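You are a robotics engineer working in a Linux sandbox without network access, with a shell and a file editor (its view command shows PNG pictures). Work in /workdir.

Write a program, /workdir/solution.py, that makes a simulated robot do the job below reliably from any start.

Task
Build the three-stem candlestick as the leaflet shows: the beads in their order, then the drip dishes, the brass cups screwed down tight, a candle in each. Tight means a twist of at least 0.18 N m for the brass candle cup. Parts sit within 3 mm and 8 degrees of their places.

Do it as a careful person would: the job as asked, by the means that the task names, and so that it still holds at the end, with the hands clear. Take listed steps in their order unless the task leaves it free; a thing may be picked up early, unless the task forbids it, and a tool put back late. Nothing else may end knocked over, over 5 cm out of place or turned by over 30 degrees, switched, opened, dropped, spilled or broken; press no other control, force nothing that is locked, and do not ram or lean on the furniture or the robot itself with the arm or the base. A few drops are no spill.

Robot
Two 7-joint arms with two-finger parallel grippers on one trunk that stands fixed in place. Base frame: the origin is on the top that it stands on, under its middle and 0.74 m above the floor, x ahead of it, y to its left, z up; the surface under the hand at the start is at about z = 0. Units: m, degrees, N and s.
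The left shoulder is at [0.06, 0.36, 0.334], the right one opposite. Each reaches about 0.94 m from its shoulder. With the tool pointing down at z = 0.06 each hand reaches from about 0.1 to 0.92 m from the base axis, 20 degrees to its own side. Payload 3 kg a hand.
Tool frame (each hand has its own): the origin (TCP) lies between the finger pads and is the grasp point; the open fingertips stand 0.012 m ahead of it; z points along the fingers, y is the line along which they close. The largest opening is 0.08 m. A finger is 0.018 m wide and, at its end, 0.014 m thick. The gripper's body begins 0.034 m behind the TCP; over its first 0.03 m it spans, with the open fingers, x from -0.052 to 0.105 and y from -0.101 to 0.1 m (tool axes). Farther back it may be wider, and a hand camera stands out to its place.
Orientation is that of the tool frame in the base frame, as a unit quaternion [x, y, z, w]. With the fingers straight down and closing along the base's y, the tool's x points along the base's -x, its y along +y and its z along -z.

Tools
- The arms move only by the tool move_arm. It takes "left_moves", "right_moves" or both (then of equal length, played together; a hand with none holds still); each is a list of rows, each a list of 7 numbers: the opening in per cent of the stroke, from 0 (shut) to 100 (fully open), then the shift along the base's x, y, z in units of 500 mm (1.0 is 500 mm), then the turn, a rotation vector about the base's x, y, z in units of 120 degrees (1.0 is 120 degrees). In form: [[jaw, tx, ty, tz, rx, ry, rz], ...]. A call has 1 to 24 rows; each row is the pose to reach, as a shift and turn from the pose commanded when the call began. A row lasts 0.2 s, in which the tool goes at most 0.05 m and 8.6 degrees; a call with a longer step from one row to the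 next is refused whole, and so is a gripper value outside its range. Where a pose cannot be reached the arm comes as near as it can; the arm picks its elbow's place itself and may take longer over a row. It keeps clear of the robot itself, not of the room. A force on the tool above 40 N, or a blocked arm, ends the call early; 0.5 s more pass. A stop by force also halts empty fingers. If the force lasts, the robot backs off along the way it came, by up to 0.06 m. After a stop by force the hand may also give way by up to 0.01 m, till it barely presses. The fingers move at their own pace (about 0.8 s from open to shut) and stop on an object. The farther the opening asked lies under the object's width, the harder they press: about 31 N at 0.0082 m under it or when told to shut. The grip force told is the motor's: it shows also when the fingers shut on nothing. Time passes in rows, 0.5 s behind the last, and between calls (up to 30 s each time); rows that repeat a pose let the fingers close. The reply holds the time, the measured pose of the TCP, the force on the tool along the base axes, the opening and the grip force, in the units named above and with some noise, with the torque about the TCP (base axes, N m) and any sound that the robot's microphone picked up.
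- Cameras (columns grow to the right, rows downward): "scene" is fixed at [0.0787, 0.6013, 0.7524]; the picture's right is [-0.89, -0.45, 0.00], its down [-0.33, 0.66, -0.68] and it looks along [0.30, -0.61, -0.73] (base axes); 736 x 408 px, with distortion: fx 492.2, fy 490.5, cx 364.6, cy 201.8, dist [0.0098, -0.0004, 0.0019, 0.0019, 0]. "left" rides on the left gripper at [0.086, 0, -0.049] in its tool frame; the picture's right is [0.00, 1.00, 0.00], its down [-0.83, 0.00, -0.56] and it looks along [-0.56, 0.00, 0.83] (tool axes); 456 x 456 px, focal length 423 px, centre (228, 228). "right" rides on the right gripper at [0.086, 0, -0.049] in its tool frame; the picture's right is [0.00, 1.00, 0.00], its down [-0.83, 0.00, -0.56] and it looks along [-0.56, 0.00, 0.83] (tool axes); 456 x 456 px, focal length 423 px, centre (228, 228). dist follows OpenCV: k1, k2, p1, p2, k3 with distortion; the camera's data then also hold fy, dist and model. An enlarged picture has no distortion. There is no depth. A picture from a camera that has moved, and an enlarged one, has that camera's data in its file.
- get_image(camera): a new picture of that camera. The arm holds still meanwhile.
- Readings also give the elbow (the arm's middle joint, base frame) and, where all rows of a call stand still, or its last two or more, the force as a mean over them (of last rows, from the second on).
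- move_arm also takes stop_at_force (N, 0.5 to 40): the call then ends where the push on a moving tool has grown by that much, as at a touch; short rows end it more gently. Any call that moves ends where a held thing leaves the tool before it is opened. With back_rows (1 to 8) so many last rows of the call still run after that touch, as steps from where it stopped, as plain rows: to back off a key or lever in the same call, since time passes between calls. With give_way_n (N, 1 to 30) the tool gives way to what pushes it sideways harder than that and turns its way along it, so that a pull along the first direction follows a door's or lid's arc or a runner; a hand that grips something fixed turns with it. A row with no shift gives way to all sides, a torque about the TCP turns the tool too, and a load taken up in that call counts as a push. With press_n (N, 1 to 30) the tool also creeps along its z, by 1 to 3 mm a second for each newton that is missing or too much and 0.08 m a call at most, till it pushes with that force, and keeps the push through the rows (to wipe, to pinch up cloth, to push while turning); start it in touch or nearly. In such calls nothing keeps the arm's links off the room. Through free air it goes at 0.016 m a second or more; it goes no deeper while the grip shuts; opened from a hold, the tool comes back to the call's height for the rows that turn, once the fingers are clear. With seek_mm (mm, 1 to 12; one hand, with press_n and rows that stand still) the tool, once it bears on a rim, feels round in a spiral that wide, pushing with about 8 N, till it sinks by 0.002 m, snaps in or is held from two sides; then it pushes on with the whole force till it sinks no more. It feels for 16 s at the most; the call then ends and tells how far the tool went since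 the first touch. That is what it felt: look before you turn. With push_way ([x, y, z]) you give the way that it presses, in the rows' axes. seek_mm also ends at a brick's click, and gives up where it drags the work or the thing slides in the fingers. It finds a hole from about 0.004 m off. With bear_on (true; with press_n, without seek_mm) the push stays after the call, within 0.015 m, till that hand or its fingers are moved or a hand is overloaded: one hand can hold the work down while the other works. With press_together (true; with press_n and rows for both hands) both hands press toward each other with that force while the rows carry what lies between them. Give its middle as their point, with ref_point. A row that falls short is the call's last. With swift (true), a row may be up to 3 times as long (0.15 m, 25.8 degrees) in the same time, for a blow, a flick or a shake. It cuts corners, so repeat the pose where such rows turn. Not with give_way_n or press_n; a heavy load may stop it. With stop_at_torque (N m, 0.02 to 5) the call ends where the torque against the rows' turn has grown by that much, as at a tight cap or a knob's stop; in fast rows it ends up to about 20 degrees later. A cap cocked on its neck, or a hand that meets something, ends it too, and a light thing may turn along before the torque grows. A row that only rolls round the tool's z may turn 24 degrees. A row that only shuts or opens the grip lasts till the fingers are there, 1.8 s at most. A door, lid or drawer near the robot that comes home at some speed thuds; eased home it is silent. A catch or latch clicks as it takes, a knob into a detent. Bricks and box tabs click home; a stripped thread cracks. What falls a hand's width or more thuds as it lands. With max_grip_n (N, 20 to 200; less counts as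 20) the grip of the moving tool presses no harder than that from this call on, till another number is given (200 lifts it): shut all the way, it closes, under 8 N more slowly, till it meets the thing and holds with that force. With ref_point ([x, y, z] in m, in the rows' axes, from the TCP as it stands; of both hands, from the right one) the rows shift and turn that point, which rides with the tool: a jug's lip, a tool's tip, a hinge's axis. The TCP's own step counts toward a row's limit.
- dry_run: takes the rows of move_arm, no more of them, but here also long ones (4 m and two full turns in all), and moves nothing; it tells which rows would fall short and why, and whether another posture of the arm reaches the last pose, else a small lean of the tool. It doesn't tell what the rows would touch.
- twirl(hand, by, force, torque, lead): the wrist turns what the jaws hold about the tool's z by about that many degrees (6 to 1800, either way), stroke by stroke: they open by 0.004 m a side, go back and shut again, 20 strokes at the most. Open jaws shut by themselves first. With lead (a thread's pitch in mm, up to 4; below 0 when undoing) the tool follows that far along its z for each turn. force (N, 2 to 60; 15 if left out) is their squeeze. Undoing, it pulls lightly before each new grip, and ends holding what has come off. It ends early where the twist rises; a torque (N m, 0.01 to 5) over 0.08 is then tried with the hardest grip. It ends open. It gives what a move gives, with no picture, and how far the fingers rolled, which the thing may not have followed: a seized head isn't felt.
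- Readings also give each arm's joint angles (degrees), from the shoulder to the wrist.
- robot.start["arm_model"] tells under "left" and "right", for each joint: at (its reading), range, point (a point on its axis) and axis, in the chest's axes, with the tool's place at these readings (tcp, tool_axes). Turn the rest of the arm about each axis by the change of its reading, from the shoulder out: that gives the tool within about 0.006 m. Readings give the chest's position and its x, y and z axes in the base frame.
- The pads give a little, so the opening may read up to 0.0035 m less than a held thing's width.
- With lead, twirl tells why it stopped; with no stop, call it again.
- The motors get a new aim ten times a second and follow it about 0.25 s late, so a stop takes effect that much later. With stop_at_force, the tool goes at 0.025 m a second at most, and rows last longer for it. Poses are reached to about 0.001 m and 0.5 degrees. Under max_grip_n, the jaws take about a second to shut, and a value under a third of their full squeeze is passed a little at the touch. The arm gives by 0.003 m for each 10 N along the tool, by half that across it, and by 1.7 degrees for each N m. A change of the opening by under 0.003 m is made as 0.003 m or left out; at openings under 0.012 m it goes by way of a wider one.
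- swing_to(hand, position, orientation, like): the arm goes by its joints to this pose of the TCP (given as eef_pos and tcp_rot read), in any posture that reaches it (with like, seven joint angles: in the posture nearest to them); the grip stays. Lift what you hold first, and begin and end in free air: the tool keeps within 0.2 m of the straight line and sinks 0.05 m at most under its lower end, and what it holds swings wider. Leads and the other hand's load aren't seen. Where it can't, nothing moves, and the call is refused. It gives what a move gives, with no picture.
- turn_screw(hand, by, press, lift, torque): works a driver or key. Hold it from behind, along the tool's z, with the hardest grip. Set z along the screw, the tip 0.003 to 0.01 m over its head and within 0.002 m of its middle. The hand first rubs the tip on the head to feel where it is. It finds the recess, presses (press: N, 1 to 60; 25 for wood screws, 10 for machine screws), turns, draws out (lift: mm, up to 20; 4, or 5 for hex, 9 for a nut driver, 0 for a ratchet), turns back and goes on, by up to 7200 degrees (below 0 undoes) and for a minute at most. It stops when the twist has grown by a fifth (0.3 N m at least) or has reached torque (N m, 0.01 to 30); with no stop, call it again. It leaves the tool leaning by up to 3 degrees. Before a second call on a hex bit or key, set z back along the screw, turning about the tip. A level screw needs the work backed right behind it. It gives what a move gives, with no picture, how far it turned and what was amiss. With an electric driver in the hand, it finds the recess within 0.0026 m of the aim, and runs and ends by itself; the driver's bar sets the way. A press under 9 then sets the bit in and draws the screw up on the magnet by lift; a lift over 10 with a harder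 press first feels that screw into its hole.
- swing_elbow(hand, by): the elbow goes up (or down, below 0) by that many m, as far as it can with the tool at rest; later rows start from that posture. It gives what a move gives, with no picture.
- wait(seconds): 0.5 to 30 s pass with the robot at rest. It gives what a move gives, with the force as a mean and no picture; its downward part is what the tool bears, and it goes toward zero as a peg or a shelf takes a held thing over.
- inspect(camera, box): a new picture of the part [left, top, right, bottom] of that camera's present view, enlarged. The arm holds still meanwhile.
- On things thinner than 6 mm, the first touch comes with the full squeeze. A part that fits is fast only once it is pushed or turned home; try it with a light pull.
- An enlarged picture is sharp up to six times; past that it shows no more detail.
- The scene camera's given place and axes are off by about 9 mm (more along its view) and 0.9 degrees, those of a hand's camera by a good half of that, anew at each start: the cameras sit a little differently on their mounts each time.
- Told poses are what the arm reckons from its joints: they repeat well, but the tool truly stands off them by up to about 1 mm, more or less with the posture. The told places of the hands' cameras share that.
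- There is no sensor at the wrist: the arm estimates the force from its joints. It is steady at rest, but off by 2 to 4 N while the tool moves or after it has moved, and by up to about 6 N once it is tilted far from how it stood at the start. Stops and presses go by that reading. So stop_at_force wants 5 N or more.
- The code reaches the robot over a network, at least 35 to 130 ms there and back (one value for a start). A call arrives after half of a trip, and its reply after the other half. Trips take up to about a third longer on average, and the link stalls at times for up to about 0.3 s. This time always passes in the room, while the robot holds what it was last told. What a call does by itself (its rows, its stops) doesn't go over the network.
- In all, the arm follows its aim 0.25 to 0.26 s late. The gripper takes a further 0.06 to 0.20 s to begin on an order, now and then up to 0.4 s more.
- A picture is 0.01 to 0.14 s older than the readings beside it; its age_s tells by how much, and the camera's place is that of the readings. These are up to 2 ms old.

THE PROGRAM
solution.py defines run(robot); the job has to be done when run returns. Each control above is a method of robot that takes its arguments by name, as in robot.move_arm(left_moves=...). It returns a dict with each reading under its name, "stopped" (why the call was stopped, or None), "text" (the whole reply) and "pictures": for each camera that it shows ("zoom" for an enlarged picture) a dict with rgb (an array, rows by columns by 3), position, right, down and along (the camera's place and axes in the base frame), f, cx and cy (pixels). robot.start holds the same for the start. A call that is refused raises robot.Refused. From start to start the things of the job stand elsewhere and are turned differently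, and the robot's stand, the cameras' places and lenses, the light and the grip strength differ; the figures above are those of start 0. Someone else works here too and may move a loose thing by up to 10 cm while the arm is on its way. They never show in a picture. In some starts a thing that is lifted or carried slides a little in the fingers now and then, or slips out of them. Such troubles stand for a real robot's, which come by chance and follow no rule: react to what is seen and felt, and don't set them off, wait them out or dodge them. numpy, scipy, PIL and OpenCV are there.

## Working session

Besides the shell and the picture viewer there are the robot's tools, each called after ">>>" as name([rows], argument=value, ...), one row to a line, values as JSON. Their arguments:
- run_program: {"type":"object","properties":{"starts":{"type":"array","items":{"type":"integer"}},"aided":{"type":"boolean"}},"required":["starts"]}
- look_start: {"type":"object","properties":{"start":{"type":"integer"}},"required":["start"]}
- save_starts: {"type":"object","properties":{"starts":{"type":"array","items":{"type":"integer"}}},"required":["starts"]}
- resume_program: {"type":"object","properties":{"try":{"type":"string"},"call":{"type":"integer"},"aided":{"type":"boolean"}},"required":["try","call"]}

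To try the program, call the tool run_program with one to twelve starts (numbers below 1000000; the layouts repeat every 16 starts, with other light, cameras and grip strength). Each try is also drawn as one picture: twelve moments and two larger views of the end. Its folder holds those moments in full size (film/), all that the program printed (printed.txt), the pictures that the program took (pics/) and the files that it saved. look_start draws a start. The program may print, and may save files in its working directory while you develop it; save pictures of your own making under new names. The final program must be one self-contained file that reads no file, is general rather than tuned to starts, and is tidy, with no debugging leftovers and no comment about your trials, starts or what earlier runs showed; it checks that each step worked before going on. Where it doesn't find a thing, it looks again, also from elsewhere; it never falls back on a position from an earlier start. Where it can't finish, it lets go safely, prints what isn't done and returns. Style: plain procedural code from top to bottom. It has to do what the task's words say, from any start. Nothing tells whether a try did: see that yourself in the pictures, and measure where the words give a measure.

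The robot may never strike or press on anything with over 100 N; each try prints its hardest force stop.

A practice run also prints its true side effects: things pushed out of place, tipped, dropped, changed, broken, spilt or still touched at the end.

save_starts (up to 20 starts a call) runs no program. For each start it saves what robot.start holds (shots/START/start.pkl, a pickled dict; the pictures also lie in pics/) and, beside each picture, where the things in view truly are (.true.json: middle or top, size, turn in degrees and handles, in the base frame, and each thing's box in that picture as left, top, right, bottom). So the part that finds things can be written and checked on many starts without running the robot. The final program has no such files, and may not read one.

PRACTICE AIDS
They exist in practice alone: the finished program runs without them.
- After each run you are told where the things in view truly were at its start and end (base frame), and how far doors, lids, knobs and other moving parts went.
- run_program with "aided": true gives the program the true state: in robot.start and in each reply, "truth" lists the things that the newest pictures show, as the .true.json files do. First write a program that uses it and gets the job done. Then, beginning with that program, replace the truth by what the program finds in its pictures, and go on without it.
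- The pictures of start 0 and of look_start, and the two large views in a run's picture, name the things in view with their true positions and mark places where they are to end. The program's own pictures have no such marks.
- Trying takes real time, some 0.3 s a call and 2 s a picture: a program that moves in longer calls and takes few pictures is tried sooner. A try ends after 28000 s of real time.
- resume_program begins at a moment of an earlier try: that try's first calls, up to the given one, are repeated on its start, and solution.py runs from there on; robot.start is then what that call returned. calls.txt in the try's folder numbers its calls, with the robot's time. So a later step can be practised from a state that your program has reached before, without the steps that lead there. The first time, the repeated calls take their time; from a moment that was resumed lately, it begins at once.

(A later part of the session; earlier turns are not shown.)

```bash
cd /workdir && cat src/j_*.py src/l_*.py
```

```text
# ------------------------------------------------------------------ planning

EASY = 5            # a plan that costs less than this needs no second thought
APPROACH = 0.04     # the straight stretch before and after a grip
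JAW_PLAY = 0.012    # how much wider than a part the fingers open
GRIP_DEPTH = 0.0045  # how far ahead of the TCP a part is held
FIRST_TURN = 160    # degrees that a cup is turned before the fingers first let go of it
OFF_STEM = 0.06     # a lift that takes any held part off its stem
MOST_SLIDE = 0.022  # how far a part may have slid down in the fingers
HOVER_GAP = 0.04    # between a held part and its stem while both are looked at


def grip_for(name, slant, above_middle=None):
    """The part's pose in the tool frame, such that it is upright when the tool leans by `slant`."""
    above_middle = GRIP_ABOVE_MIDDLE.get(name, 0) if above_middle is None else above_middle
    rotation = tool_rotation(0, -slant)
    return pose(GRIP_DEPTH * UP - above_middle * rotation[:, 2], rotation)


def slant_of(grip):
    return np.degrees(np.arctan2(grip[0, 2], -grip[2, 2]))


def lying_lean(grip):
    """The tool's lean at which the held part lies level."""
    return slant_of(grip) - np.copysign(90, slant_of(grip))


def open_width(name, grip):
    return 2 * depth_below(name, np.outer((1, -1), grip[1, 2] * UP)).max() + JAW_PLAY


def spun(centre, axis):
    """A round part's poses for all its turns about its axis; the first has its y level."""
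    return np.array([pose(centre, upright_to(axis) @ turn(UP, bearing(axis) + spin)) for spin in range(0, 360, 10)])


def times_tried(hand, poses):
    """How often the hand has already made for each of the poses, or one much like it, in this step."""
    count = np.zeros(len(poses))
    for T in world["tried"][hand]:
        count += (np.linalg.norm((poses - T)[:, :3, 3], axis=1) < 0.02) & (np.abs(poses - T)[:, :3, :3].max((1, 2)) < 0.4)
    return count


def clear_of_floors(poses, ball_sets, margin=0.0):
    """Which of the poses the hand can be brought to without meeting the table, or the board widened by the margin."""
    table, board = world["floors"]
    keep = np.arange(len(poses))
    for distance in (0, 0.005, 0.01, 0.016):
        floors = [table] * (distance == 0) + [box(board["pose"], board["half"] + (margin, margin, 0))]
        keep = keep[tool_clearance(backed(poses[keep], distance), ball_sets, floors) > 0]
    return np.isin(np.arange(len(poses)), keep)


def usable(hand, part, opening, poses, extra_cost=0.0, stem=None):
    """Those tool poses that the open hand can go to and leave, as (cost, pose, posture), the best first."""
    shapes = robot_shapes(hand, other_parked=True) + things(part, stem)
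    balls = gripper_balls(opening)
    keep = np.flatnonzero(poses[:, 2, 2] < -0.3)
    keep = keep[clear_of_floors(poses[keep], balls)]
    gaps = np.full(len(keep), FAR_ENOUGH)
    ways = [backed] + [raised] * (part["kind"] == "candle")
    for stage in [poses] + [way(poses, distance) for distance in (APPROACH / 2, APPROACH) for way in ways]:
        gaps = np.minimum(gaps, hand_clearance(stage[keep], balls, shapes))
        keep, gaps = keep[gaps > -0.002], gaps[gaps > -0.002]
    costs = (extra_cost + 4 * times_tried(hand, poses))[keep] + 4 * np.clip(1 - gaps / 0.015, 0, None) ** 2
    costs += 3 * ~clear_of_floors(poses[keep], balls[:1], 0.007)
    keep, costs = keep[np.argsort(costs)[:72]], np.sort(costs)[:72]
    if len(keep) == 0:
        return []
    q, strains = postures_for(hand, [way(poses[keep], APPROACH) for way in ways] + [poses[keep]], shapes + world["floors"])
    costs += strains
    return [(costs[i], poses[keep[i]], q[i]) for i in np.argsort(costs) if np.isfinite(costs[i])]


def dearer(options, extra_cost):
    return [(cost + extra_cost, T, q) for cost, T, q in options]


def picks(hand, part, grip):
    axes = [part["axis"], -part["axis"]] if KINDS[part["kind"]]["either way"] else [part["axis"]]
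    poses = np.concatenate([spun(part["centre"], axis) for axis in axes]) @ np.linalg.inv(grip)
    askew = np.abs(poses[:, 2, 1])
    return usable(hand, part, open_width(part["kind"], grip), poses[askew < 0.6], 3 * askew[askew < 0.6])


def release_height(name, stem, grip):
    """How high the part's middle is when it is let go: at its seat, or as low as the stem's tip lets the hand go."""
    return max(seat(name, stem)[2], TIPS[stem, 2] - 0.029 - grip[2, 3])


def roll_room(hand, q):
    """How many degrees the wrist can roll from that posture in the sense that screws a cup on."""
    arm = world["arms"][hand]
    return np.degrees(np.max((arm["range"][6] - q[6]) * np.sign(arm["axis"][6] @ arm["tool"][:3, 2])))


def mountings(hand, part, grip, stem):
    poses = spun(on_stem(stem, release_height(part["kind"], stem, grip)), UP) @ np.linalg.inv(grip)
    options = usable(hand, part, open_width(part["kind"], grip), poses, abs(slant_of(grip)) / 15, stem)
    if part["kind"] == "cup":
        options = [(cost + max(0, FIRST_TURN + 15 - roll_room(hand, q)) / 30, T, q) for cost, T, q in options]
    return sorted(options, key=lambda option: option[0])


def free_spots(part, hands):
    """Roomy, level places within easy reach of one of these hands, as (place, bearing for the part's axis, cost)."""
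    grid = apply(world["floors"][1]["pose"], around(np.zeros(3), BOARD_HALF[1], 0.02))
    grid = grid[(grid[:, 0] > 0.12) & (grid[:, 0] < 0.5)]
    radius = KINDS[part["kind"]]["radius"]
    floors = floor_at(grid[:, None] + (radius + 0.018) * fan(UP[None], 8))
    spans = np.array([np.linalg.norm((grid - world["arms"][hand]["point"][0])[:, :2], axis=1) for hand in hands])
    level = (np.ptp(floors, axis=1) == 0) & (floors[:, 0] < STAND_HALF[2]) & ((spans > 0.33) & (spans < 0.78)).any(0)
    grid = grid[level] + floors[level, :1] * UP
    shapes = robot_shapes(hands[0], other_parked=True) + things(part)
    room = np.min([distance_to(shape, grid + 0.025 * UP) for shape in shapes], 0).clip(max=0.09)
    places = []
    for i in np.argsort(0.02 * np.abs(grid[:, 1]) - room):
        if room[i] > radius + 0.015 and all(np.linalg.norm(grid[i] - p) > 0.055 for p, _ in places):
            places.append((grid[i], 20 * (0.09 - room[i])))
    return [(place, heading, cost) for place, cost in places[:14] for heading in range(0, 360, 20)]


def set_downs(hand, part, grip, lean, spots):
    """The ways to bring the held part down on one of the spots with the tool at that lean."""
    axis = tool_rotation(0, lean) @ grip[:3, 2]
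    poses = [pose(place + depth_below(part["kind"], axis) * UP, tool_rotation(heading - bearing(axis), lean)) for place, heading, _ in spots]
    return spots and usable(hand, part, open_width(part["kind"], grip), poses @ pose(-grip[:3, 3]), np.array([cost for _, _, cost in spots]))


def stand_ups(hand, part, grip, spots):
    """The ways to set the held part down upright, or so nearly so that it drops flat by itself."""
    slant = slant_of(grip)
    for lean in sorted(range(-40, 65, 5), key=lambda lean: abs(lean - slant)):
        options = abs(lean - slant) < RIGHTS_ITSELF.get(part["kind"], 16) and set_downs(hand, part, grip, lean, spots)
        if options:
            return dearer(options, abs(lean - slant) / 8)
    return []


def handy_lies(part, spots):
    """The spots from which the part, if it lay there, could be stood up, with what that would cost."""
    lies = []
    for hand in HANDS:
        for grip in (grip_for(part["kind"], 60), grip_for(part["kind"], -40)):
            ends = stand_ups(hand, part, grip, spots)
            for cost, T, _ in ends and set_downs(hand, part, grip, lying_lean(grip), spots)[:40]:
                centre, axis = (T @ grip)[:3, 3], (T @ grip)[:3, 2]
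                lies.append((centre - depth_below(part["kind"], axis) * UP, bearing(axis), cost + ends[0][0]))
    return lies


def cheapest(starts, goals):
    """The best plan that begins with one of `starts`, each (hand, grip, picks), and ends at one of `goals(hand, grip)`."""
    starts = [(hand, grip, dearer(options, 0.7 * (hand != world["working hand"]))) for hand, grip, options in starts if options]
    best, least_end = None, np.inf
    for hand, grip, options in sorted(starts, key=lambda start: start[2][0][0]):
        ends = (best is None or options[0][0] + 0.3 + least_end / 2 < best["cost"]) and goals(hand, grip)
        if ends and (best is None or options[0][0] + ends[0][0] < best["cost"]):
            best = {"cost": options[0][0] + ends[0][0], "hand": hand, "grip": grip, "picks": options, "goals": ends}
            least_end = ends[0][0]
    return best


def starts_with(part, slants, above_middle=None):
    grips = [grip_for(part["kind"], slant, above_middle) for slant in slants]
    return [(hand, grip, dearer(picks(hand, part, grip), abs(slant_of(grip)) / 90)) for hand in HANDS for grip in grips]


def plan_mounting(part, stem):
    slants = (0, 20, -20, 40, 55, -45, 70) if part["kind"] == "candle" else (0,)
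    plan = cheapest(starts_with(part, slants), lambda hand, grip: mountings(hand, part, grip, stem))
    return plan and {**plan, "stem": stem}


def plan_standing(part, spots):
    slants = (0, 20, -20, 35, -35, -42, -48, 45, 52, 60, 70) + (90, -90) * (part["kind"] == "dish")
    return cheapest(starts_with(part, slants), lambda hand, grip: stand_ups(hand, part, grip, spots))


def plan_laying(part, spots):
    """Lay a part that stands on its head on its side."""
    lies = handy_lies(part, spots)
    starts = starts_with(part, (130, 140, 150, -130, -140, -150), -0.4 * KINDS[part["kind"]]["height"] / 2)
    return cheapest(starts, lambda hand, grip: set_downs(hand, part, grip, lying_lean(grip), lies))


def plan_shifting(part, spots):
    """Take the part in any way that the hand fits in, and put it down as it lies where it is easier to get at."""
    shape, axis = KINDS[part["kind"]], part["axis"]
    lying = abs(axis[2]) < 0.5
    turns = np.array([tool_rotation(yaw, lean) for yaw in range(0, 360, 4) for lean in range(-36, 53, 4)])
    lengthwise = np.abs(turns[:, :, 1] @ axis)
    opening = min(open_width(part["kind"], pose(rotation=turn((1, 0, 0), 45 * lying))), FULL_OPENING)
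    poses, costs = [], []
    for along in (-1, -0.5, 0, 0.5, 1):
        off_middle = along * GRIP_LEEWAY.get(part["kind"], 0.3 * shape["height"]) * (axis @ turns) * (1, 0, 1)
        poses += [pose(part["centre"], R) @ pose(off - GRIP_DEPTH * UP) for R, off in zip(turns, off_middle)]
        costs += list(along ** 2 + 5 * lengthwise * np.sqrt(1.04 - lengthwise ** 2) + 50 * (lengthwise * shape["height"] > 0.04))
    resting = pose(part["centre"], upright_to(axis))
    starts = [(hand, np.linalg.inv(option[1]) @ resting, [option]) for hand in HANDS
              for option in usable(hand, part, opening, np.array(poses), np.array(costs))[:4]]
    spots = lying and handy_lies(part, spots) or [(place, heading, cost + 6) for place, heading, cost in spots]
    return cheapest(starts, lambda hand, grip: set_downs(hand, part, grip, lean_of(resting @ np.linalg.inv(grip)), spots))


def plan_moving(part, spots):
    """Stand the part up on one of the spots; if that is hard, take it there as it lies, or lay it on its side."""
    standing = (part["sure"] or part["axis"][2] > 0.9) and plan_standing(part, spots)
    if standing and standing["cost"] < EASY:
        return standing
    plans = [standing, plan_shifting(part, spots), part["axis"][2] < -0.5 and plan_laying(part, spots)]
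    return min((plan for plan in plans if plan), key=lambda plan: plan["cost"] + 2 * (plan is not standing), default=None)


def plan_for(part, stem):
    """What to do next with the part: mount it if it can well be taken for that, else move it somewhere better."""
    mounting = part["sure"] and plan_mounting(part, stem)
    if mounting and mounting["picks"][0][0] < EASY:
        return mounting
    hands = [hand for hand in HANDS if mountings(hand, part, grip_for(part["kind"], 0), stem)]
    moving = plan_moving(part, free_spots(part, hands or HANDS))
    return mounting if mounting and (not moving or mounting["picks"][0][0] < moving["picks"][0][0] + 2) else moving


def plan_clearing(part, stem, cost_as_is):
    """The neighbour that hinders taking the part, and a plan to move it away; None if that would not help."""
    parts, world["parts"] = world["parts"], [part]
    alone = plan_for(part, stem)
    world["parts"] = parts
    if not alone or alone["picks"][0][0] > cost_as_is - 3:
        return None
    T, balls = alone["picks"][0][1], gripper_balls(open_width(part["kind"], alone["grip"]))
    way_in = np.array([backed(T, distance) for distance in (0, APPROACH / 2, APPROACH)])
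    gaps = [FAR_ENOUGH if other is part else tool_clearance(way_in, balls, [part_shape(other)]).min() for other in parts]
    for i in np.argsort(gaps)[:np.sum(np.array(gaps) < 0.012)]:
        spots = [spot for spot in free_spots(parts[i], HANDS) if np.linalg.norm(spot[0] - part["centre"]) > 0.17]
        plan = plan_moving(parts[i], spots)
        if plan and plan["picks"][0][0] < cost_as_is:
            return parts[i], plan
    return None


# ------------------------------------------------------------------- the job

def get_bearings():
    """Find the stand, calibrate both cameras on it, and survey the table."""
    world["room"] = room_about(pose((0.3, 0, 0)), pose((0.46, 0, 0)), 0.6) + [box(pose((0.4, 0, 0)), (0.25, 0.6, 0.14))]
    take_turn("left")
    locate_stand("left")
    views = survey("left")
    measure_room(views)
    calibrate("left")
    measure_room(views)
    note_parts(views)
    take_turn("right")
    calibrate("right")
    study_new_parts()


def next_move(name, stem):
    """The part to take next, and the plan for it: one of that kind if any can be got at, else one that is in the way."""
    wanted = [part for part in world["parts"] if part["kind"] == name]
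    choices = []
    for part in sorted(wanted, key=lambda part: (-round(part["axis"][2], 1), np.linalg.norm(part["centre"] - on_stem(stem, 0)))):
        plan = plan_for(part, stem)
        if plan:
            note("plan", name, part["centre"], part["axis"], plan["hand"], slant_of(plan["grip"]), plan["grip"][1, 2], plan["cost"], plan.get("stem"))
            choices.append((plan["cost"] + 5 * (not part["sure"]), part, plan))
            if choices[-1][0] < 4:
                break
    _, part, plan = min(choices, key=lambda choice: choice[0], default=(None, None, None))
    pick_cost = plan["picks"][0][0] if plan else np.inf
    if pick_cost > EASY:
        for hemmed_in in [part] if plan else wanted:
            part, plan = plan_clearing(hemmed_in, stem, pick_cost) or (part, plan)
    if not plan:
        raise Setback(f"no {name} part is to be found within reach")
    return part, plan


def advance(name, stem):
    """Bring a part of that kind one move nearer to its stem; tell whether it is home."""
    study_new_parts()
    part, plan = next_move(name, stem)
    grasp(plan["hand"], part, plan["grip"], plan["picks"])
    lift(plan["hand"], raised if part["kind"] == "candle" else backed)
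    if "stem" in plan:
        mount(plan["hand"], stem, plan["goals"])
    else:
        set_down(plan["hand"], plan["goals"])
    return "stem" in plan


def get_clear(hand):
    """Bring the hand, with what it still holds, clear of what it was working on."""
    call("wait", seconds=1)
    if world["held"] and not is_held():
        part_with()
    if not world["held"] and world["opening"][hand] == 0:
        set_jaws(hand, grip_width(hand) + JAW_PLAY)
    held = world["held"]
    if tool_clearance(tool_pose(hand)[None], carried_balls(hand), world["floors"] + things(held and held["part"]))[0] < SWING_ROOM:
        slide(hand, (raised if held else backed)(tool_pose(hand), OFF_STEM), 0.008)


def put_down(hand):
    """Put what the hand still holds on a free spot."""
    if world["held"]:
        part, grip = world["held"]["part"], world["held"]["grip"]
        spots = free_spots(part, HANDS)
        set_down(hand, stand_ups(hand, part, grip, spots) or set_downs(hand, part, grip, lying_lean(grip), spots))


def finish(name, stem, rise):
    """Take hold of a part that is on its stem but not home; screw it down, or take it off to start afresh."""
    part, grip = world["last taken"], grip_for(name, 0)
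    part.update(centre=seat(name, stem) + rise * UP, axis=UP)
    options = {hand: picks(hand, part, grip) for hand in HANDS}
    hand = min(HANDS, key=lambda hand: options[hand][0][0] if options[hand] else np.inf)
    grasp(hand, part, grip, options[hand])
    if name != "cup" or world["tight"]:
        if name == "cup":
            unscrew(hand)
        lift(hand, raised, OFF_STEM)
        mount(hand, stem, mountings(hand, part, grip, stem))
    else:
        part_with()
        screw_down(hand)
        let_go(hand)
        confirm(hand, name, stem)


def recover(name, stem):
    """After a setback, look at everything afresh; tell whether the part is home after all."""
    hand = world["working hand"]
    get_clear(hand)
    take_turn(hand)
    locate_stand(hand, stem)
    rise = rise_on_stem(hand, name, stem) if world["last taken"] and not world["held"] else None
    if rise is None:
        world["tight"] = False
        put_down(hand)
        note_parts(survey(hand, widely=world["setbacks"] > 1))
    elif not is_home(name, rise):
        finish(name, stem, rise)
    return rise is not None


def do_step(name, stem):
    """Carry out one step of the leaflet; tell whether it has been seen to be done."""
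    world.update({"tight": False, "last taken": None, "setbacks": 0, "tried": {hand: [] for hand in HANDS}})
    action = advance
    for _ in range(MOST_MOVES):
        try:
            if action(name, stem):
                forget(world["last taken"])
                world["stacks"][stem].append(name)
                return True
            action = advance
        except Setback as setback:
            print(f"{name} for stem {stem + 1}: {setback}")
            action = recover
            world["setbacks"] += 1
            if world["setbacks"] > MOST_SETBACKS:
                break
    return False


def withdraw():
    hand = world["working hand"]
    get_clear(hand)
    put_down(hand)
    take_turn(hand)
    travel(hand, np.radians(READY))


def persist(action):
    """Try something up to three times; tell whether it worked."""
    for _ in range(3):
        try:
            action()
            return True
        except Setback as setback:
            print(setback)
    return False


def run(robot):
    world.update({"robot": robot, "readings": robot.start, "held": None, "stand": None, "parts": [], "stacks": [[], [], []],
                  "floors": [box(pose((0, 0, -0.5)), (3, 3, 0.5))], "rack": [], "trail": {hand: [] for hand in HANDS},
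                  "arms": {hand: read_arm(robot.start, hand) for hand in HANDS}, "working hand": "left",
                  "opening": dict.fromkeys(HANDS, FULL_OPENING), "mount error": dict.fromkeys(HANDS, np.eye(4))})
    steps = list(JOB)
    if persist(get_bearings):
        while steps and do_step(*steps[0]):
            steps.pop(0)
    if not persist(withdraw) and is_held():
        hand = world["working hand"]
        slide(hand, raised(tool_pose(hand), -tool_pose(hand)[2, 3]), 0.005, stop_at_force=6)
        set_jaws(hand, grip_width(hand) + JAW_PLAY)
    for name, stem in steps:
        print(f"not done: {name} on stem {stem + 1}")
```

```bash
cd /workdir && cat src/k_*.py src/i_*.py
```

```text
# ------------------------------------------------------------------ handling

def checked(stopped, doing):
    if stopped:
        raise Setback(f"stopped while {doing}: {stopped}")


def can_slide(hand, T):
    text = call("dry_run", **rows_through(hand, line(tool_pose(hand), T, 0.01)))["text"]
    note("dry run", text if "fall short" in text else "")
    return "fall short" not in text


def go_near(hand, options, offset):
    """Travel to the offset pose of the best option that can be got to; return that option's pose."""
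    for _, T, q in options[:8]:
        world["tried"][hand].append(T)
        near, reached = inverse(hand, offset(T)[None], [q])
        if reached[0] and travel(hand, near[0]):
            checked(slide(hand, offset(T)), "closing in")
            if is_at(hand, offset(T)) and can_slide(hand, T):
                return T
    raise Setback(f"the {hand} arm found no way")


def last_look(hand, part):
    """See that the part is still there, and where exactly; return how far it is from where it was expected."""
    view = close_up(steady_picture(hand), part["centre"], 0.06 if part["kind"] == "candle" else 0.045)
    doubt(part)
    if view:
        guesses = around(part["centre"], 0.012, 0.006)
        centre, axis, score = fit(part["kind"], [view], guesses, part["axis"], (0.02, 0.02, 1e-4, 0.1), (5, 2.5, 1.2, 0.8))
        note("last look", part["kind"], centre - part["centre"], angle_between(axis, part["axis"]), score)
        truth_of(part["kind"], centre)
        if score > 0.08 and np.linalg.norm(centre - part["centre"]) < 0.012 and angle_between(axis, part["axis"]) < 15:
            return centre - part["centre"]
    raise Setback(f"the {part['kind']} part is not where it was")


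def grasp(hand, part, grip, options):
    name, shape = part["kind"], KINDS[part["kind"]]
    opening = open_width(name, grip)
    narrowest = min(2 * shape["radius"], shape["height"] if abs(grip[1, 2]) > 0.3 else 1)
    take_turn(hand)
    set_jaws(hand, opening)
    T = go_near(hand, options, lambda T: backed(T, APPROACH))
    T = shifted(T, last_look(hand, part))
    checked(slide(hand, backed(T, APPROACH - 0.005)), "lining up")
    checked(slide(hand, T, 0.003, stop_at_force=8), "reaching for a part")
    if not is_at(hand, T):
        raise Setback(f"the hand did not get down to the {name} part")
    set_jaws(hand, 0, max_grip_n=HANDLING_GRIP)
    note("grip", grip_width(hand), (np.linalg.inv(T) @ tool_pose(hand)[:, 3])[:3])
    if not narrowest - 0.005 < grip_width(hand) < opening - JAW_PLAY + 0.003:
        set_jaws(hand, opening)
        raise Setback(f"the fingers did not close on the {name} part as they should")
    short_by = (np.linalg.inv(tool_pose(hand)) @ T)[:3, 3] * (1, 0, 1)
    world["held"], world["last taken"] = {"hand": hand, "part": part, "grip": shifted(grip, short_by)}, part
    truth_in_hand()


def is_held():
    held = world["held"]
    return bool(held) and grip_width(held["hand"]) > 0.008


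def check_grip():
    if not is_held():
        raise Setback("the part has left the fingers")


def lift(hand, way, distance=APPROACH):
    checked(slide(hand, way(tool_pose(hand), distance), 0.01), "lifting a part")
    check_grip()


def part_with():
    """From here on the part is not being carried; it is taken to be where the fingers have it now."""
    held, world["held"] = world["held"], None
    place = tool_pose(held["hand"]) @ held["grip"]
    held["part"].update(centre=place[:3, 3], axis=place[:3, 2])


def let_go(hand):
    if world["held"]:
        part_with()
    set_jaws(hand, grip_width(hand) + JAW_PLAY)
    checked(slide(hand, backed(tool_pose(hand), APPROACH), 0.012), "drawing back")


def set_down(hand, options):
    T = go_near(hand, options, lambda T: backed(T, APPROACH))
    truth_in_hand()
    checked(slide(hand, backed(T, MOST_SLIDE), 0.004, stop_at_force=8), "lowering a part")
    stopped = slide(hand, raised(T, -0.001), 0.0015, stop_at_force=5)
    note("set down", stopped, tool_pose(hand)[:3, 3] - T[:3, 3])
    check_grip()
    let_go(hand)


# ----------------------------------------------------------- work on a stem

def line_up(hand, stem):
    """Look at the stem; return the tool's pose with the held part's foot on the stem's top."""
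    held = world["held"]
    seen = sight_crown(steady_picture(hand), stem, 0.012)
    truth_in_hand()
    if not seen:
        raise Setback("the stem is not where it was")
    top = seen[0] + (KINDS["cup"]["height"] / 2 if crown(stem)[0] == "cup" else 0) * UP
    now = tool_pose(hand) @ held["grip"]
    upright = pose(top + KINDS[held["part"]["kind"]]["height"] / 2 * UP, upright_to(now[:3, 2]).T @ now[:3, :3])
    return upright @ np.linalg.inv(held["grip"])


def sink(hand, height):
    """Lower the held part until it bears, or the tool is down at that height."""
    T = tool_pose(hand)
    stopped = slide(hand, raised(T, height - T[2, 3]), 0.0025, stop_at_force=7)
    note("sink", tool_pose(hand)[2, 3] - height, stopped, world["readings"][hand + "_wrist_force"])
    check_grip()


def feel_in(hand):
    """Feel round for the hole; tell whether the part went into it."""
    stopped = move(hand, np.array([tool_pose(hand)] * 2), press_n=8, seek_mm=6, push_way=[0, 0, -1])
    note("seek", stopped, tool_pose(hand)[:3, 3])
    return "sank" in (stopped or "")


def roll(hand, degrees, **options):
    T = tool_pose(hand)
    turns = np.linspace(0, degrees, int(np.ceil(abs(degrees) / 16)) + 1)[1:]
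    return move(hand, np.array([T @ pose(rotation=turn(UP, by)) for by in turns]), **options)


def enter(hand, name, touching, way_down):
    """Bring the part down from the tool's height at which it touches; tell whether it went on, or in."""
    def depth():
        return touching - tool_pose(hand)[2, 3]

    lowest = touching - way_down - 0.006 * (name == "candle")
    sink(hand, lowest)
    if name == "cup":
        return depth() < 0.0065 and (depth() > 0.0022 or feel_in(hand))
    if depth() < 0.009 and feel_in(hand):
        sink(hand, lowest)
        return name == "candle" or depth() > 0.009
    return depth() > 0.009


def put_on(hand, stem, options):
    """Bring the held part over the stem and down on it as far as it has to go."""
    name, grip = world["held"]["part"]["kind"], world["held"]["grip"]
    foot = crown(stem)[1] + (KINDS["cup"]["height"] / 2 if name == "candle" else 0)
    way_down = foot + KINDS[name]["height"] / 2 - release_height(name, stem, grip)
    go_near(hand, options, lambda T: raised(T, way_down + HOVER_GAP))
    for _ in range(2):
        T = line_up(hand, stem)
        checked(slide(hand, raised(T, MOST_SLIDE), 0.01), "nearing the stem")
        if enter(hand, name, T[2, 3], way_down):
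            note("put on", name, T[:3, 3] - tool_pose(hand)[:3, 3], way_down)
            truth_near(name)
            return
        if name == "cup":
            roll(hand, -16)
        checked(slide(hand, raised(T, HOVER_GAP), 0.01), "lifting a part")
    raise Setback(f"the {name} part did not go onto its stem")


def screw_down(hand):
    """Run the cup down until it bears on the dish and the twist has risen to TIGHT."""
    for by, torque in ((1500, TIGHT), (800, TIGHT), (120, TIGHT - 0.05)):
        stopped = call("twirl", hand=hand, by=by, force=60, torque=torque, lead=PITCH / MM)["stopped"]
        world["opening"][hand] = grip_width(hand)
        note("twirl", tool_pose(hand)[:3, 3], world["readings"]["text"][world["readings"]["text"].find("fingers rolled"):])
        truth_near("cup"); truth_near("base")
        if stopped:
            break
    world["tight"] = "rose to the torque asked" in (stopped or "")


def unscrew(hand):
    """Undo a cup that has got tight before it was home, and keep hold of it."""
    world["tight"] = False
    for _ in range(3):
        stopped = call("twirl", hand=hand, by=-1000, force=60, lead=-PITCH / MM)["stopped"]
        note("untwirl", tool_pose(hand)[:3, 3], world["readings"]["text"][world["readings"]["text"].find("fingers rolled"):])
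        if stopped:
            break


def rise_on_stem(hand, name, stem):
    """How far above its seat a part of that kind stands upright on the stem; None if it doesn't."""
    place, views, tilt_give = seat(name, stem), [], 0.01 if name == "cup" else 0.1
    guesses = np.concatenate([around(place + rise * UP, 0.004, 0.004) for rise in (0, 0.006, 0.012, 0.02)])
    for count in range(5):
        wide = look_at(hand, place, 0.21, unlike(views)) if count else steady_picture(hand)
        view = wide and close_up(wide, place, 0.06 if name == "candle" else 0.045)
        views += [view] if view else []
        if view and len(views) > 1:
            centre, axis, score = fit(name, views[-2:], guesses, UP, (0.008, 0.008, 0.02, tilt_give), (4, 2, 1.2, 0.8))
            note("seated", name, centre - place, angle_between(axis, UP), score)
            truth_of(name, centre)
            if score > least_score(name) + 0.15 and np.linalg.norm((centre - place)[:2]) < 0.008 and angle_between(axis, UP) < 7:
                return centre[2] - place[2]
    return None


def is_home(name, rise):
    return rise is not None and -2 * SEATED < rise < SEATED and (name != "cup" or world["tight"])


def confirm(hand, name, stem):
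    if name == "cup":
        locate_stand(hand, stem)
    if not is_home(name, rise_on_stem(hand, name, stem)):
        raise Setback(f"the {name} part does not sit on its stem as it should")


def mount(hand, stem, options):
    name, grip = world["held"]["part"]["kind"], world["held"]["grip"]
    put_on(hand, stem, options)
    if name == "cup":
        part_with()
        checked(roll(hand, FIRST_TURN, press_n=3, max_grip_n=200), "starting the thread")
        too_high = (tool_pose(hand) @ grip)[2, 3] - seat(name, stem)[2] - THREAD_LENGTH
        if too_high > 0.002:
            set_jaws(hand, grip_width(hand) + JAW_PLAY / 2)
            checked(slide(hand, raised(tool_pose(hand), -too_high), 0.002, stop_at_force=8), "taking a deeper hold")
        screw_down(hand)
    let_go(hand)
    confirm(hand, name, stem)


# --------------------------------------------------------- finding the parts

def floor_at(points):
    """The height of what a part would lie on there: table, board or stand."""
    heights = np.zeros(np.shape(points)[:-1])
    for shape in (world["floors"][1], stand_base()):
        heights[distance_to(shape, points * np.array([1, 1, 0])) < 0] = shape["half"][2]
    return heights


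def depth_below(name, axes):
    """How far the part reaches below its middle when its axis points that way."""
    rise = np.asarray(axes)[..., 2:]
    radii, heights = KINDS[name]["outline"].T
    return (np.sqrt(np.clip(1 - rise ** 2, 0, 1)) * radii - rise * heights).max(-1)


def axis_guesses(name):
    """The ways in which such a part can come to rest."""
    level = fan(UP[None], 16)[0]
    tilts = np.radians(RESTING_TILTS.get(name, (25, 50, 70, 90)))
    ends = [UP, -UP] if name in ("cup", "dish") else [UP]
    return np.vstack(ends + [np.sin(tilt) * level + np.cos(tilt) * UP for tilt in tilts])


def kinds_of(colour):
    return [name for name, shape in KINDS.items() if shape["colour"] == colour and name != "tip"]


def best_fit(colour, views, guess, height_give, reaches):
    """The part of that colour that suits the pictures best; `guess` gives a kind's first centres and axes."""
    parts = []
    for name in kinds_of(colour):
        give = (0.02, 0.02, height_give, 0.2 if name in ("candle", "cup", "yellow") else 1.0)
        centre, axis, score = fit(name, views, *guess(name), give, reaches)
        axis = -axis if KINDS[name]["either way"] and axis[2] < 0 else axis
        parts.append({"kind": name, "centre": centre, "axis": axis, "score": score, "sure": False, "tried": []})
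    return max(parts, key=lambda part: part["score"])


def along_ray(name, view, pixel):
    """Resting poses of a part that shows at the pixel."""
    axes = axis_guesses(name)
    shifts = np.repeat((-0.03, 0, 0.03) if name == "candle" else 0, len(axes))[:, None]
    axes = np.resize(axes, (len(shifts), 3))
    heights = floor_at(at_height(view, pixel, 0.04)) + depth_below(name, axes)[:, None] + shifts * axes[:, 2:]
    return at_height(view, pixel, heights) - shifts * axes, axes


def is_hidden(view, point, shapes):
    eye = view["told"][:3, 3]
    sight = point + np.linspace(0, 0.4, 60)[:, None] * unit(eye - point)
    return any(distance_to(shape, sight).min() < 0 for shape in shapes)


def find_parts(views):
    """The loose parts that the pictures show."""
    screens = robot_shapes(views[0]["hand"]) + world["room"] + stand_shapes()
    parts = []
    for colour in ("red", "green", "blue", "purple", "orange", "yellow", "white"):
        tried = []
        for view in views:
            for pixel in spots(view, colour, KINDS[kinds_of(colour)[0]]["radius"]):
                point = at_height(view, pixel, floor_at(at_height(view, pixel, 0.04)) + 0.016)
                known = [part_shape(part) for part in parts if KINDS[part["kind"]]["colour"] == colour]
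                if is_hidden(view, point, screens + known) or any(np.linalg.norm(point - p) < 0.008 for p in tried):
                    continue
                tried.append(point)
                crops = [crop(other, point, 0.09 if colour == "red" else 0.05) for other in views if not is_hidden(other, point, screens)]
                part = best_fit(colour, [c for c in crops if c], lambda name: along_ray(name, view, pixel), 0.001, (8, 4, 2))
                if part["score"] > -0.05:
                    parts.append(part)
    parts.sort(key=lambda part: -part["score"])
    return [part for i, part in enumerate(parts) if all(distance_to(part_shape(p), part["centre"]) > 0.003 for p in parts[:i])]


def resting_near(name, centre):
    """Resting poses of a part at about that place, on each floor that is close by."""
    axes = axis_guesses(name)
    floors = np.unique(floor_at(around(centre, 0.02, 0.02)))
    heights = (floors[:, None] + depth_below(name, axes)).reshape(-1, 1)
    return centre * (1, 1, 0) + heights * UP, np.tile(axes, (len(floors), 1))


def socket_evidence(views, part):
    """Above zero if the pictures show the cup's socket at the head of its axis, below zero if at the foot."""
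    evidence = 0.0
    spokes = fan(part["axis"][None], 24)[0]
    for view in views:
        eye = camera_pose(view)[:3, 3]
        facing = unit(eye - part["centre"]) @ part["axis"]
        if abs(facing) > 0.3:
            face = part["centre"] + np.sign(facing) * part["axis"] * KINDS["cup"]["height"] / 2
            rings = project(view, face + np.arange(3, 12.6, 0.5)[:, None, None] * MM * spokes).astype(np.float32)
            steps = np.abs(np.diff(cv2.remap(tints(view["rgb"], 0.8)[..., 1], rings, None, cv2.INTER_LINEAR), axis=0))
            bore, socket = (np.percentile(steps[ring].max(0), 35) for ring in (slice(0, 6), slice(15, 19)))
            note("end", facing, bore, socket)
            evidence += np.sign(facing) * np.clip(np.log((socket + 0.01) / (bore + 0.01)), -1.5, 1.5)
    return evidence


def settle(part):
    """Where a part all but stands or lies flat on its floor, take it to do so exactly."""
    rise = part["axis"][2]
    axis = np.sign(rise) * UP if abs(rise) > 0.994 else unit(part["axis"] * (1, 1, 0)) if abs(rise) < 0.04 else part["axis"]
    height = floor_at(part["centre"]) + depth_below(part["kind"], axis)
    if abs(part["centre"][2] - height) < 0.0025:
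        part.update(centre=np.array([*part["centre"][:2], height]), axis=axis)


def least_score(name):
    """Under this score a fit is taken for a chance likeness; many things look somewhat like a white dish."""
    return 0.25 if name == "dish" else 0.05


def measure(colour, views, centre):
    """The part that these close-ups show; `sure` tells whether its pose is beyond doubt."""
    directions = np.array([unit(centre - view["told"][:3, 3]) for view in views])
    spread = angle_between(directions[:, None], directions).max()
    part = best_fit(colour, views, lambda name: resting_near(name, centre), 0.012 if spread > 25 else 0.001, (8, 4, 2, 1.2, 0.8))
    part["sure"] = spread > 25 and part["score"] > least_score(part["kind"]) + 0.15
    if part["kind"] == "cup":
        evidence = socket_evidence(views, part)
        part["axis"] = part["axis"] * (1 if evidence >= 0 else -1)
        part["sure"] = part["sure"] and abs(evidence) > 0.8
    settle(part)
    return part


def facing(axis):
    """The wish for a view that shows one end of a lying part."""
    return lambda directions: 4 * np.clip(0.65 - np.abs(directions @ axis), 0, None)


def study(hand, part):
    """Measure a part from several sides; tell whether this hand's camera could see its place at all."""
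    colour, views = KINDS[part["kind"]]["colour"], []
    for count in range(4):
        fresh, end_on = unlike(views), facing(part["axis"] * (count > 0 and abs(part["axis"][2]) < 0.6))
        wide = look_at(hand, part["centre"], 0.21, lambda directions: fresh(directions) + end_on(directions))
        view = wide and close_up(wide, part["centre"], 0.06 if colour == "red" else 0.045)
        if not view or any(angle_between(view["told"][:3, 2], old["told"][:3, 2]) < 5 for old in views):
            break
        views.append(view)
        part.update(measure(colour, views, part["centre"]), tried=part["tried"])
        truth_of(part["kind"], part["centre"])
        note("study", hand, part["kind"], part["centre"], part["axis"], part["score"], part["sure"])
        if part["sure"] or (count > 0 and part["score"] < least_score(part["kind"])):
            break
    return bool(views)


def far_hand(point):
    """The hand that reaches a place best: the one from the other side."""
    return "left" if point[1] < 0 else "right"


def survey(hand, widely=False):
    """Pictures of the table from above."""
    places = [(0.38, 0), (0.4, -0.26), (0.15, -0.17), (0.15, 0.17), (0.4, 0.26)]
    if widely:
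        places += [(0.3, 0.5), (0.55, 0.38), (0.27, 0.1), (0.05, 0.13), (0.05, -0.13), (0.27, -0.1), (0.55, -0.36), (0.3, -0.48)]
    views = [look_at(hand, np.array([*place, 0]), 0.53, from_above) for place in places]
    return [view for view in views if view]


def colour_of(part):
    return KINDS[part["kind"]]["colour"]


def doubt(part):
    part.update(sure=False, tried=[])


def forget(part):
    world["parts"] = [other for other in world["parts"] if other is not part]


def namesakes(part, parts, reach):
    """Those of the parts that have this one's colour and lie within reach of it."""
    return [other for other in parts if other is not part and colour_of(other) == colour_of(part)
            and np.linalg.norm((other["centre"] - part["centre"])[:2]) < reach]


def note_parts(views):
    """Bring the list of loose parts up to date; those that have not moved keep what is known of them."""
    known, found = world["parts"], find_parts(views)
    world["parts"] = [next((old for old in namesakes(part, known, 0.007) if old["sure"] or old["tried"]), part) for part in found]
    world["parts"] += [{**old, "score": 0, "sure": False, "tried": []} for old in known if not namesakes(old, found, 0.007)]
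    world["rack"] += [cylinder(part["centre"] * (1, 1, 0), UP, RACK_REACH, RACK_TOP)
                      for part in found if part["kind"] == "candle" and part["axis"][2] > 0.9]


def is_spurious(part):
    """Whether it is another sighting of a known part, or all loose parts of its colour are accounted for."""
    sure = [other for other in world["parts"] if other["sure"]]
    names = kinds_of(colour_of(part))
    loose = sum(name in names for name, _ in JOB) - sum(name in names for stack in world["stacks"] for name in stack)
    return bool(namesakes(part, sure, 0.012)) or len(namesakes(part, sure, np.inf)) >= loose


def study_new_parts():
    """Study what has only been seen from afar, the plain sightings first, with both hands where doubt remains."""
    for faint_too in (False, True):
        first = world["working hand"]
        for hand, any_side in ((first, False), (OTHER[first], True), (first, True)):
            for part in sorted(world["parts"], key=lambda part: part["centre"][1]):
                due = (faint_too or part["score"] > least_score(part["kind"])) and (any_side or far_hand(part["centre"]) == hand)
                if not part["sure"] and is_spurious(part):
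                    forget(part)
                elif not part["sure"] and due and hand not in part["tried"]:
                    take_turn(hand)
                    part["tried"].append(hand)
                    if study(hand, part) and (part["score"] < least_score(part["kind"]) or is_spurious(part)):
                        forget(part)
```

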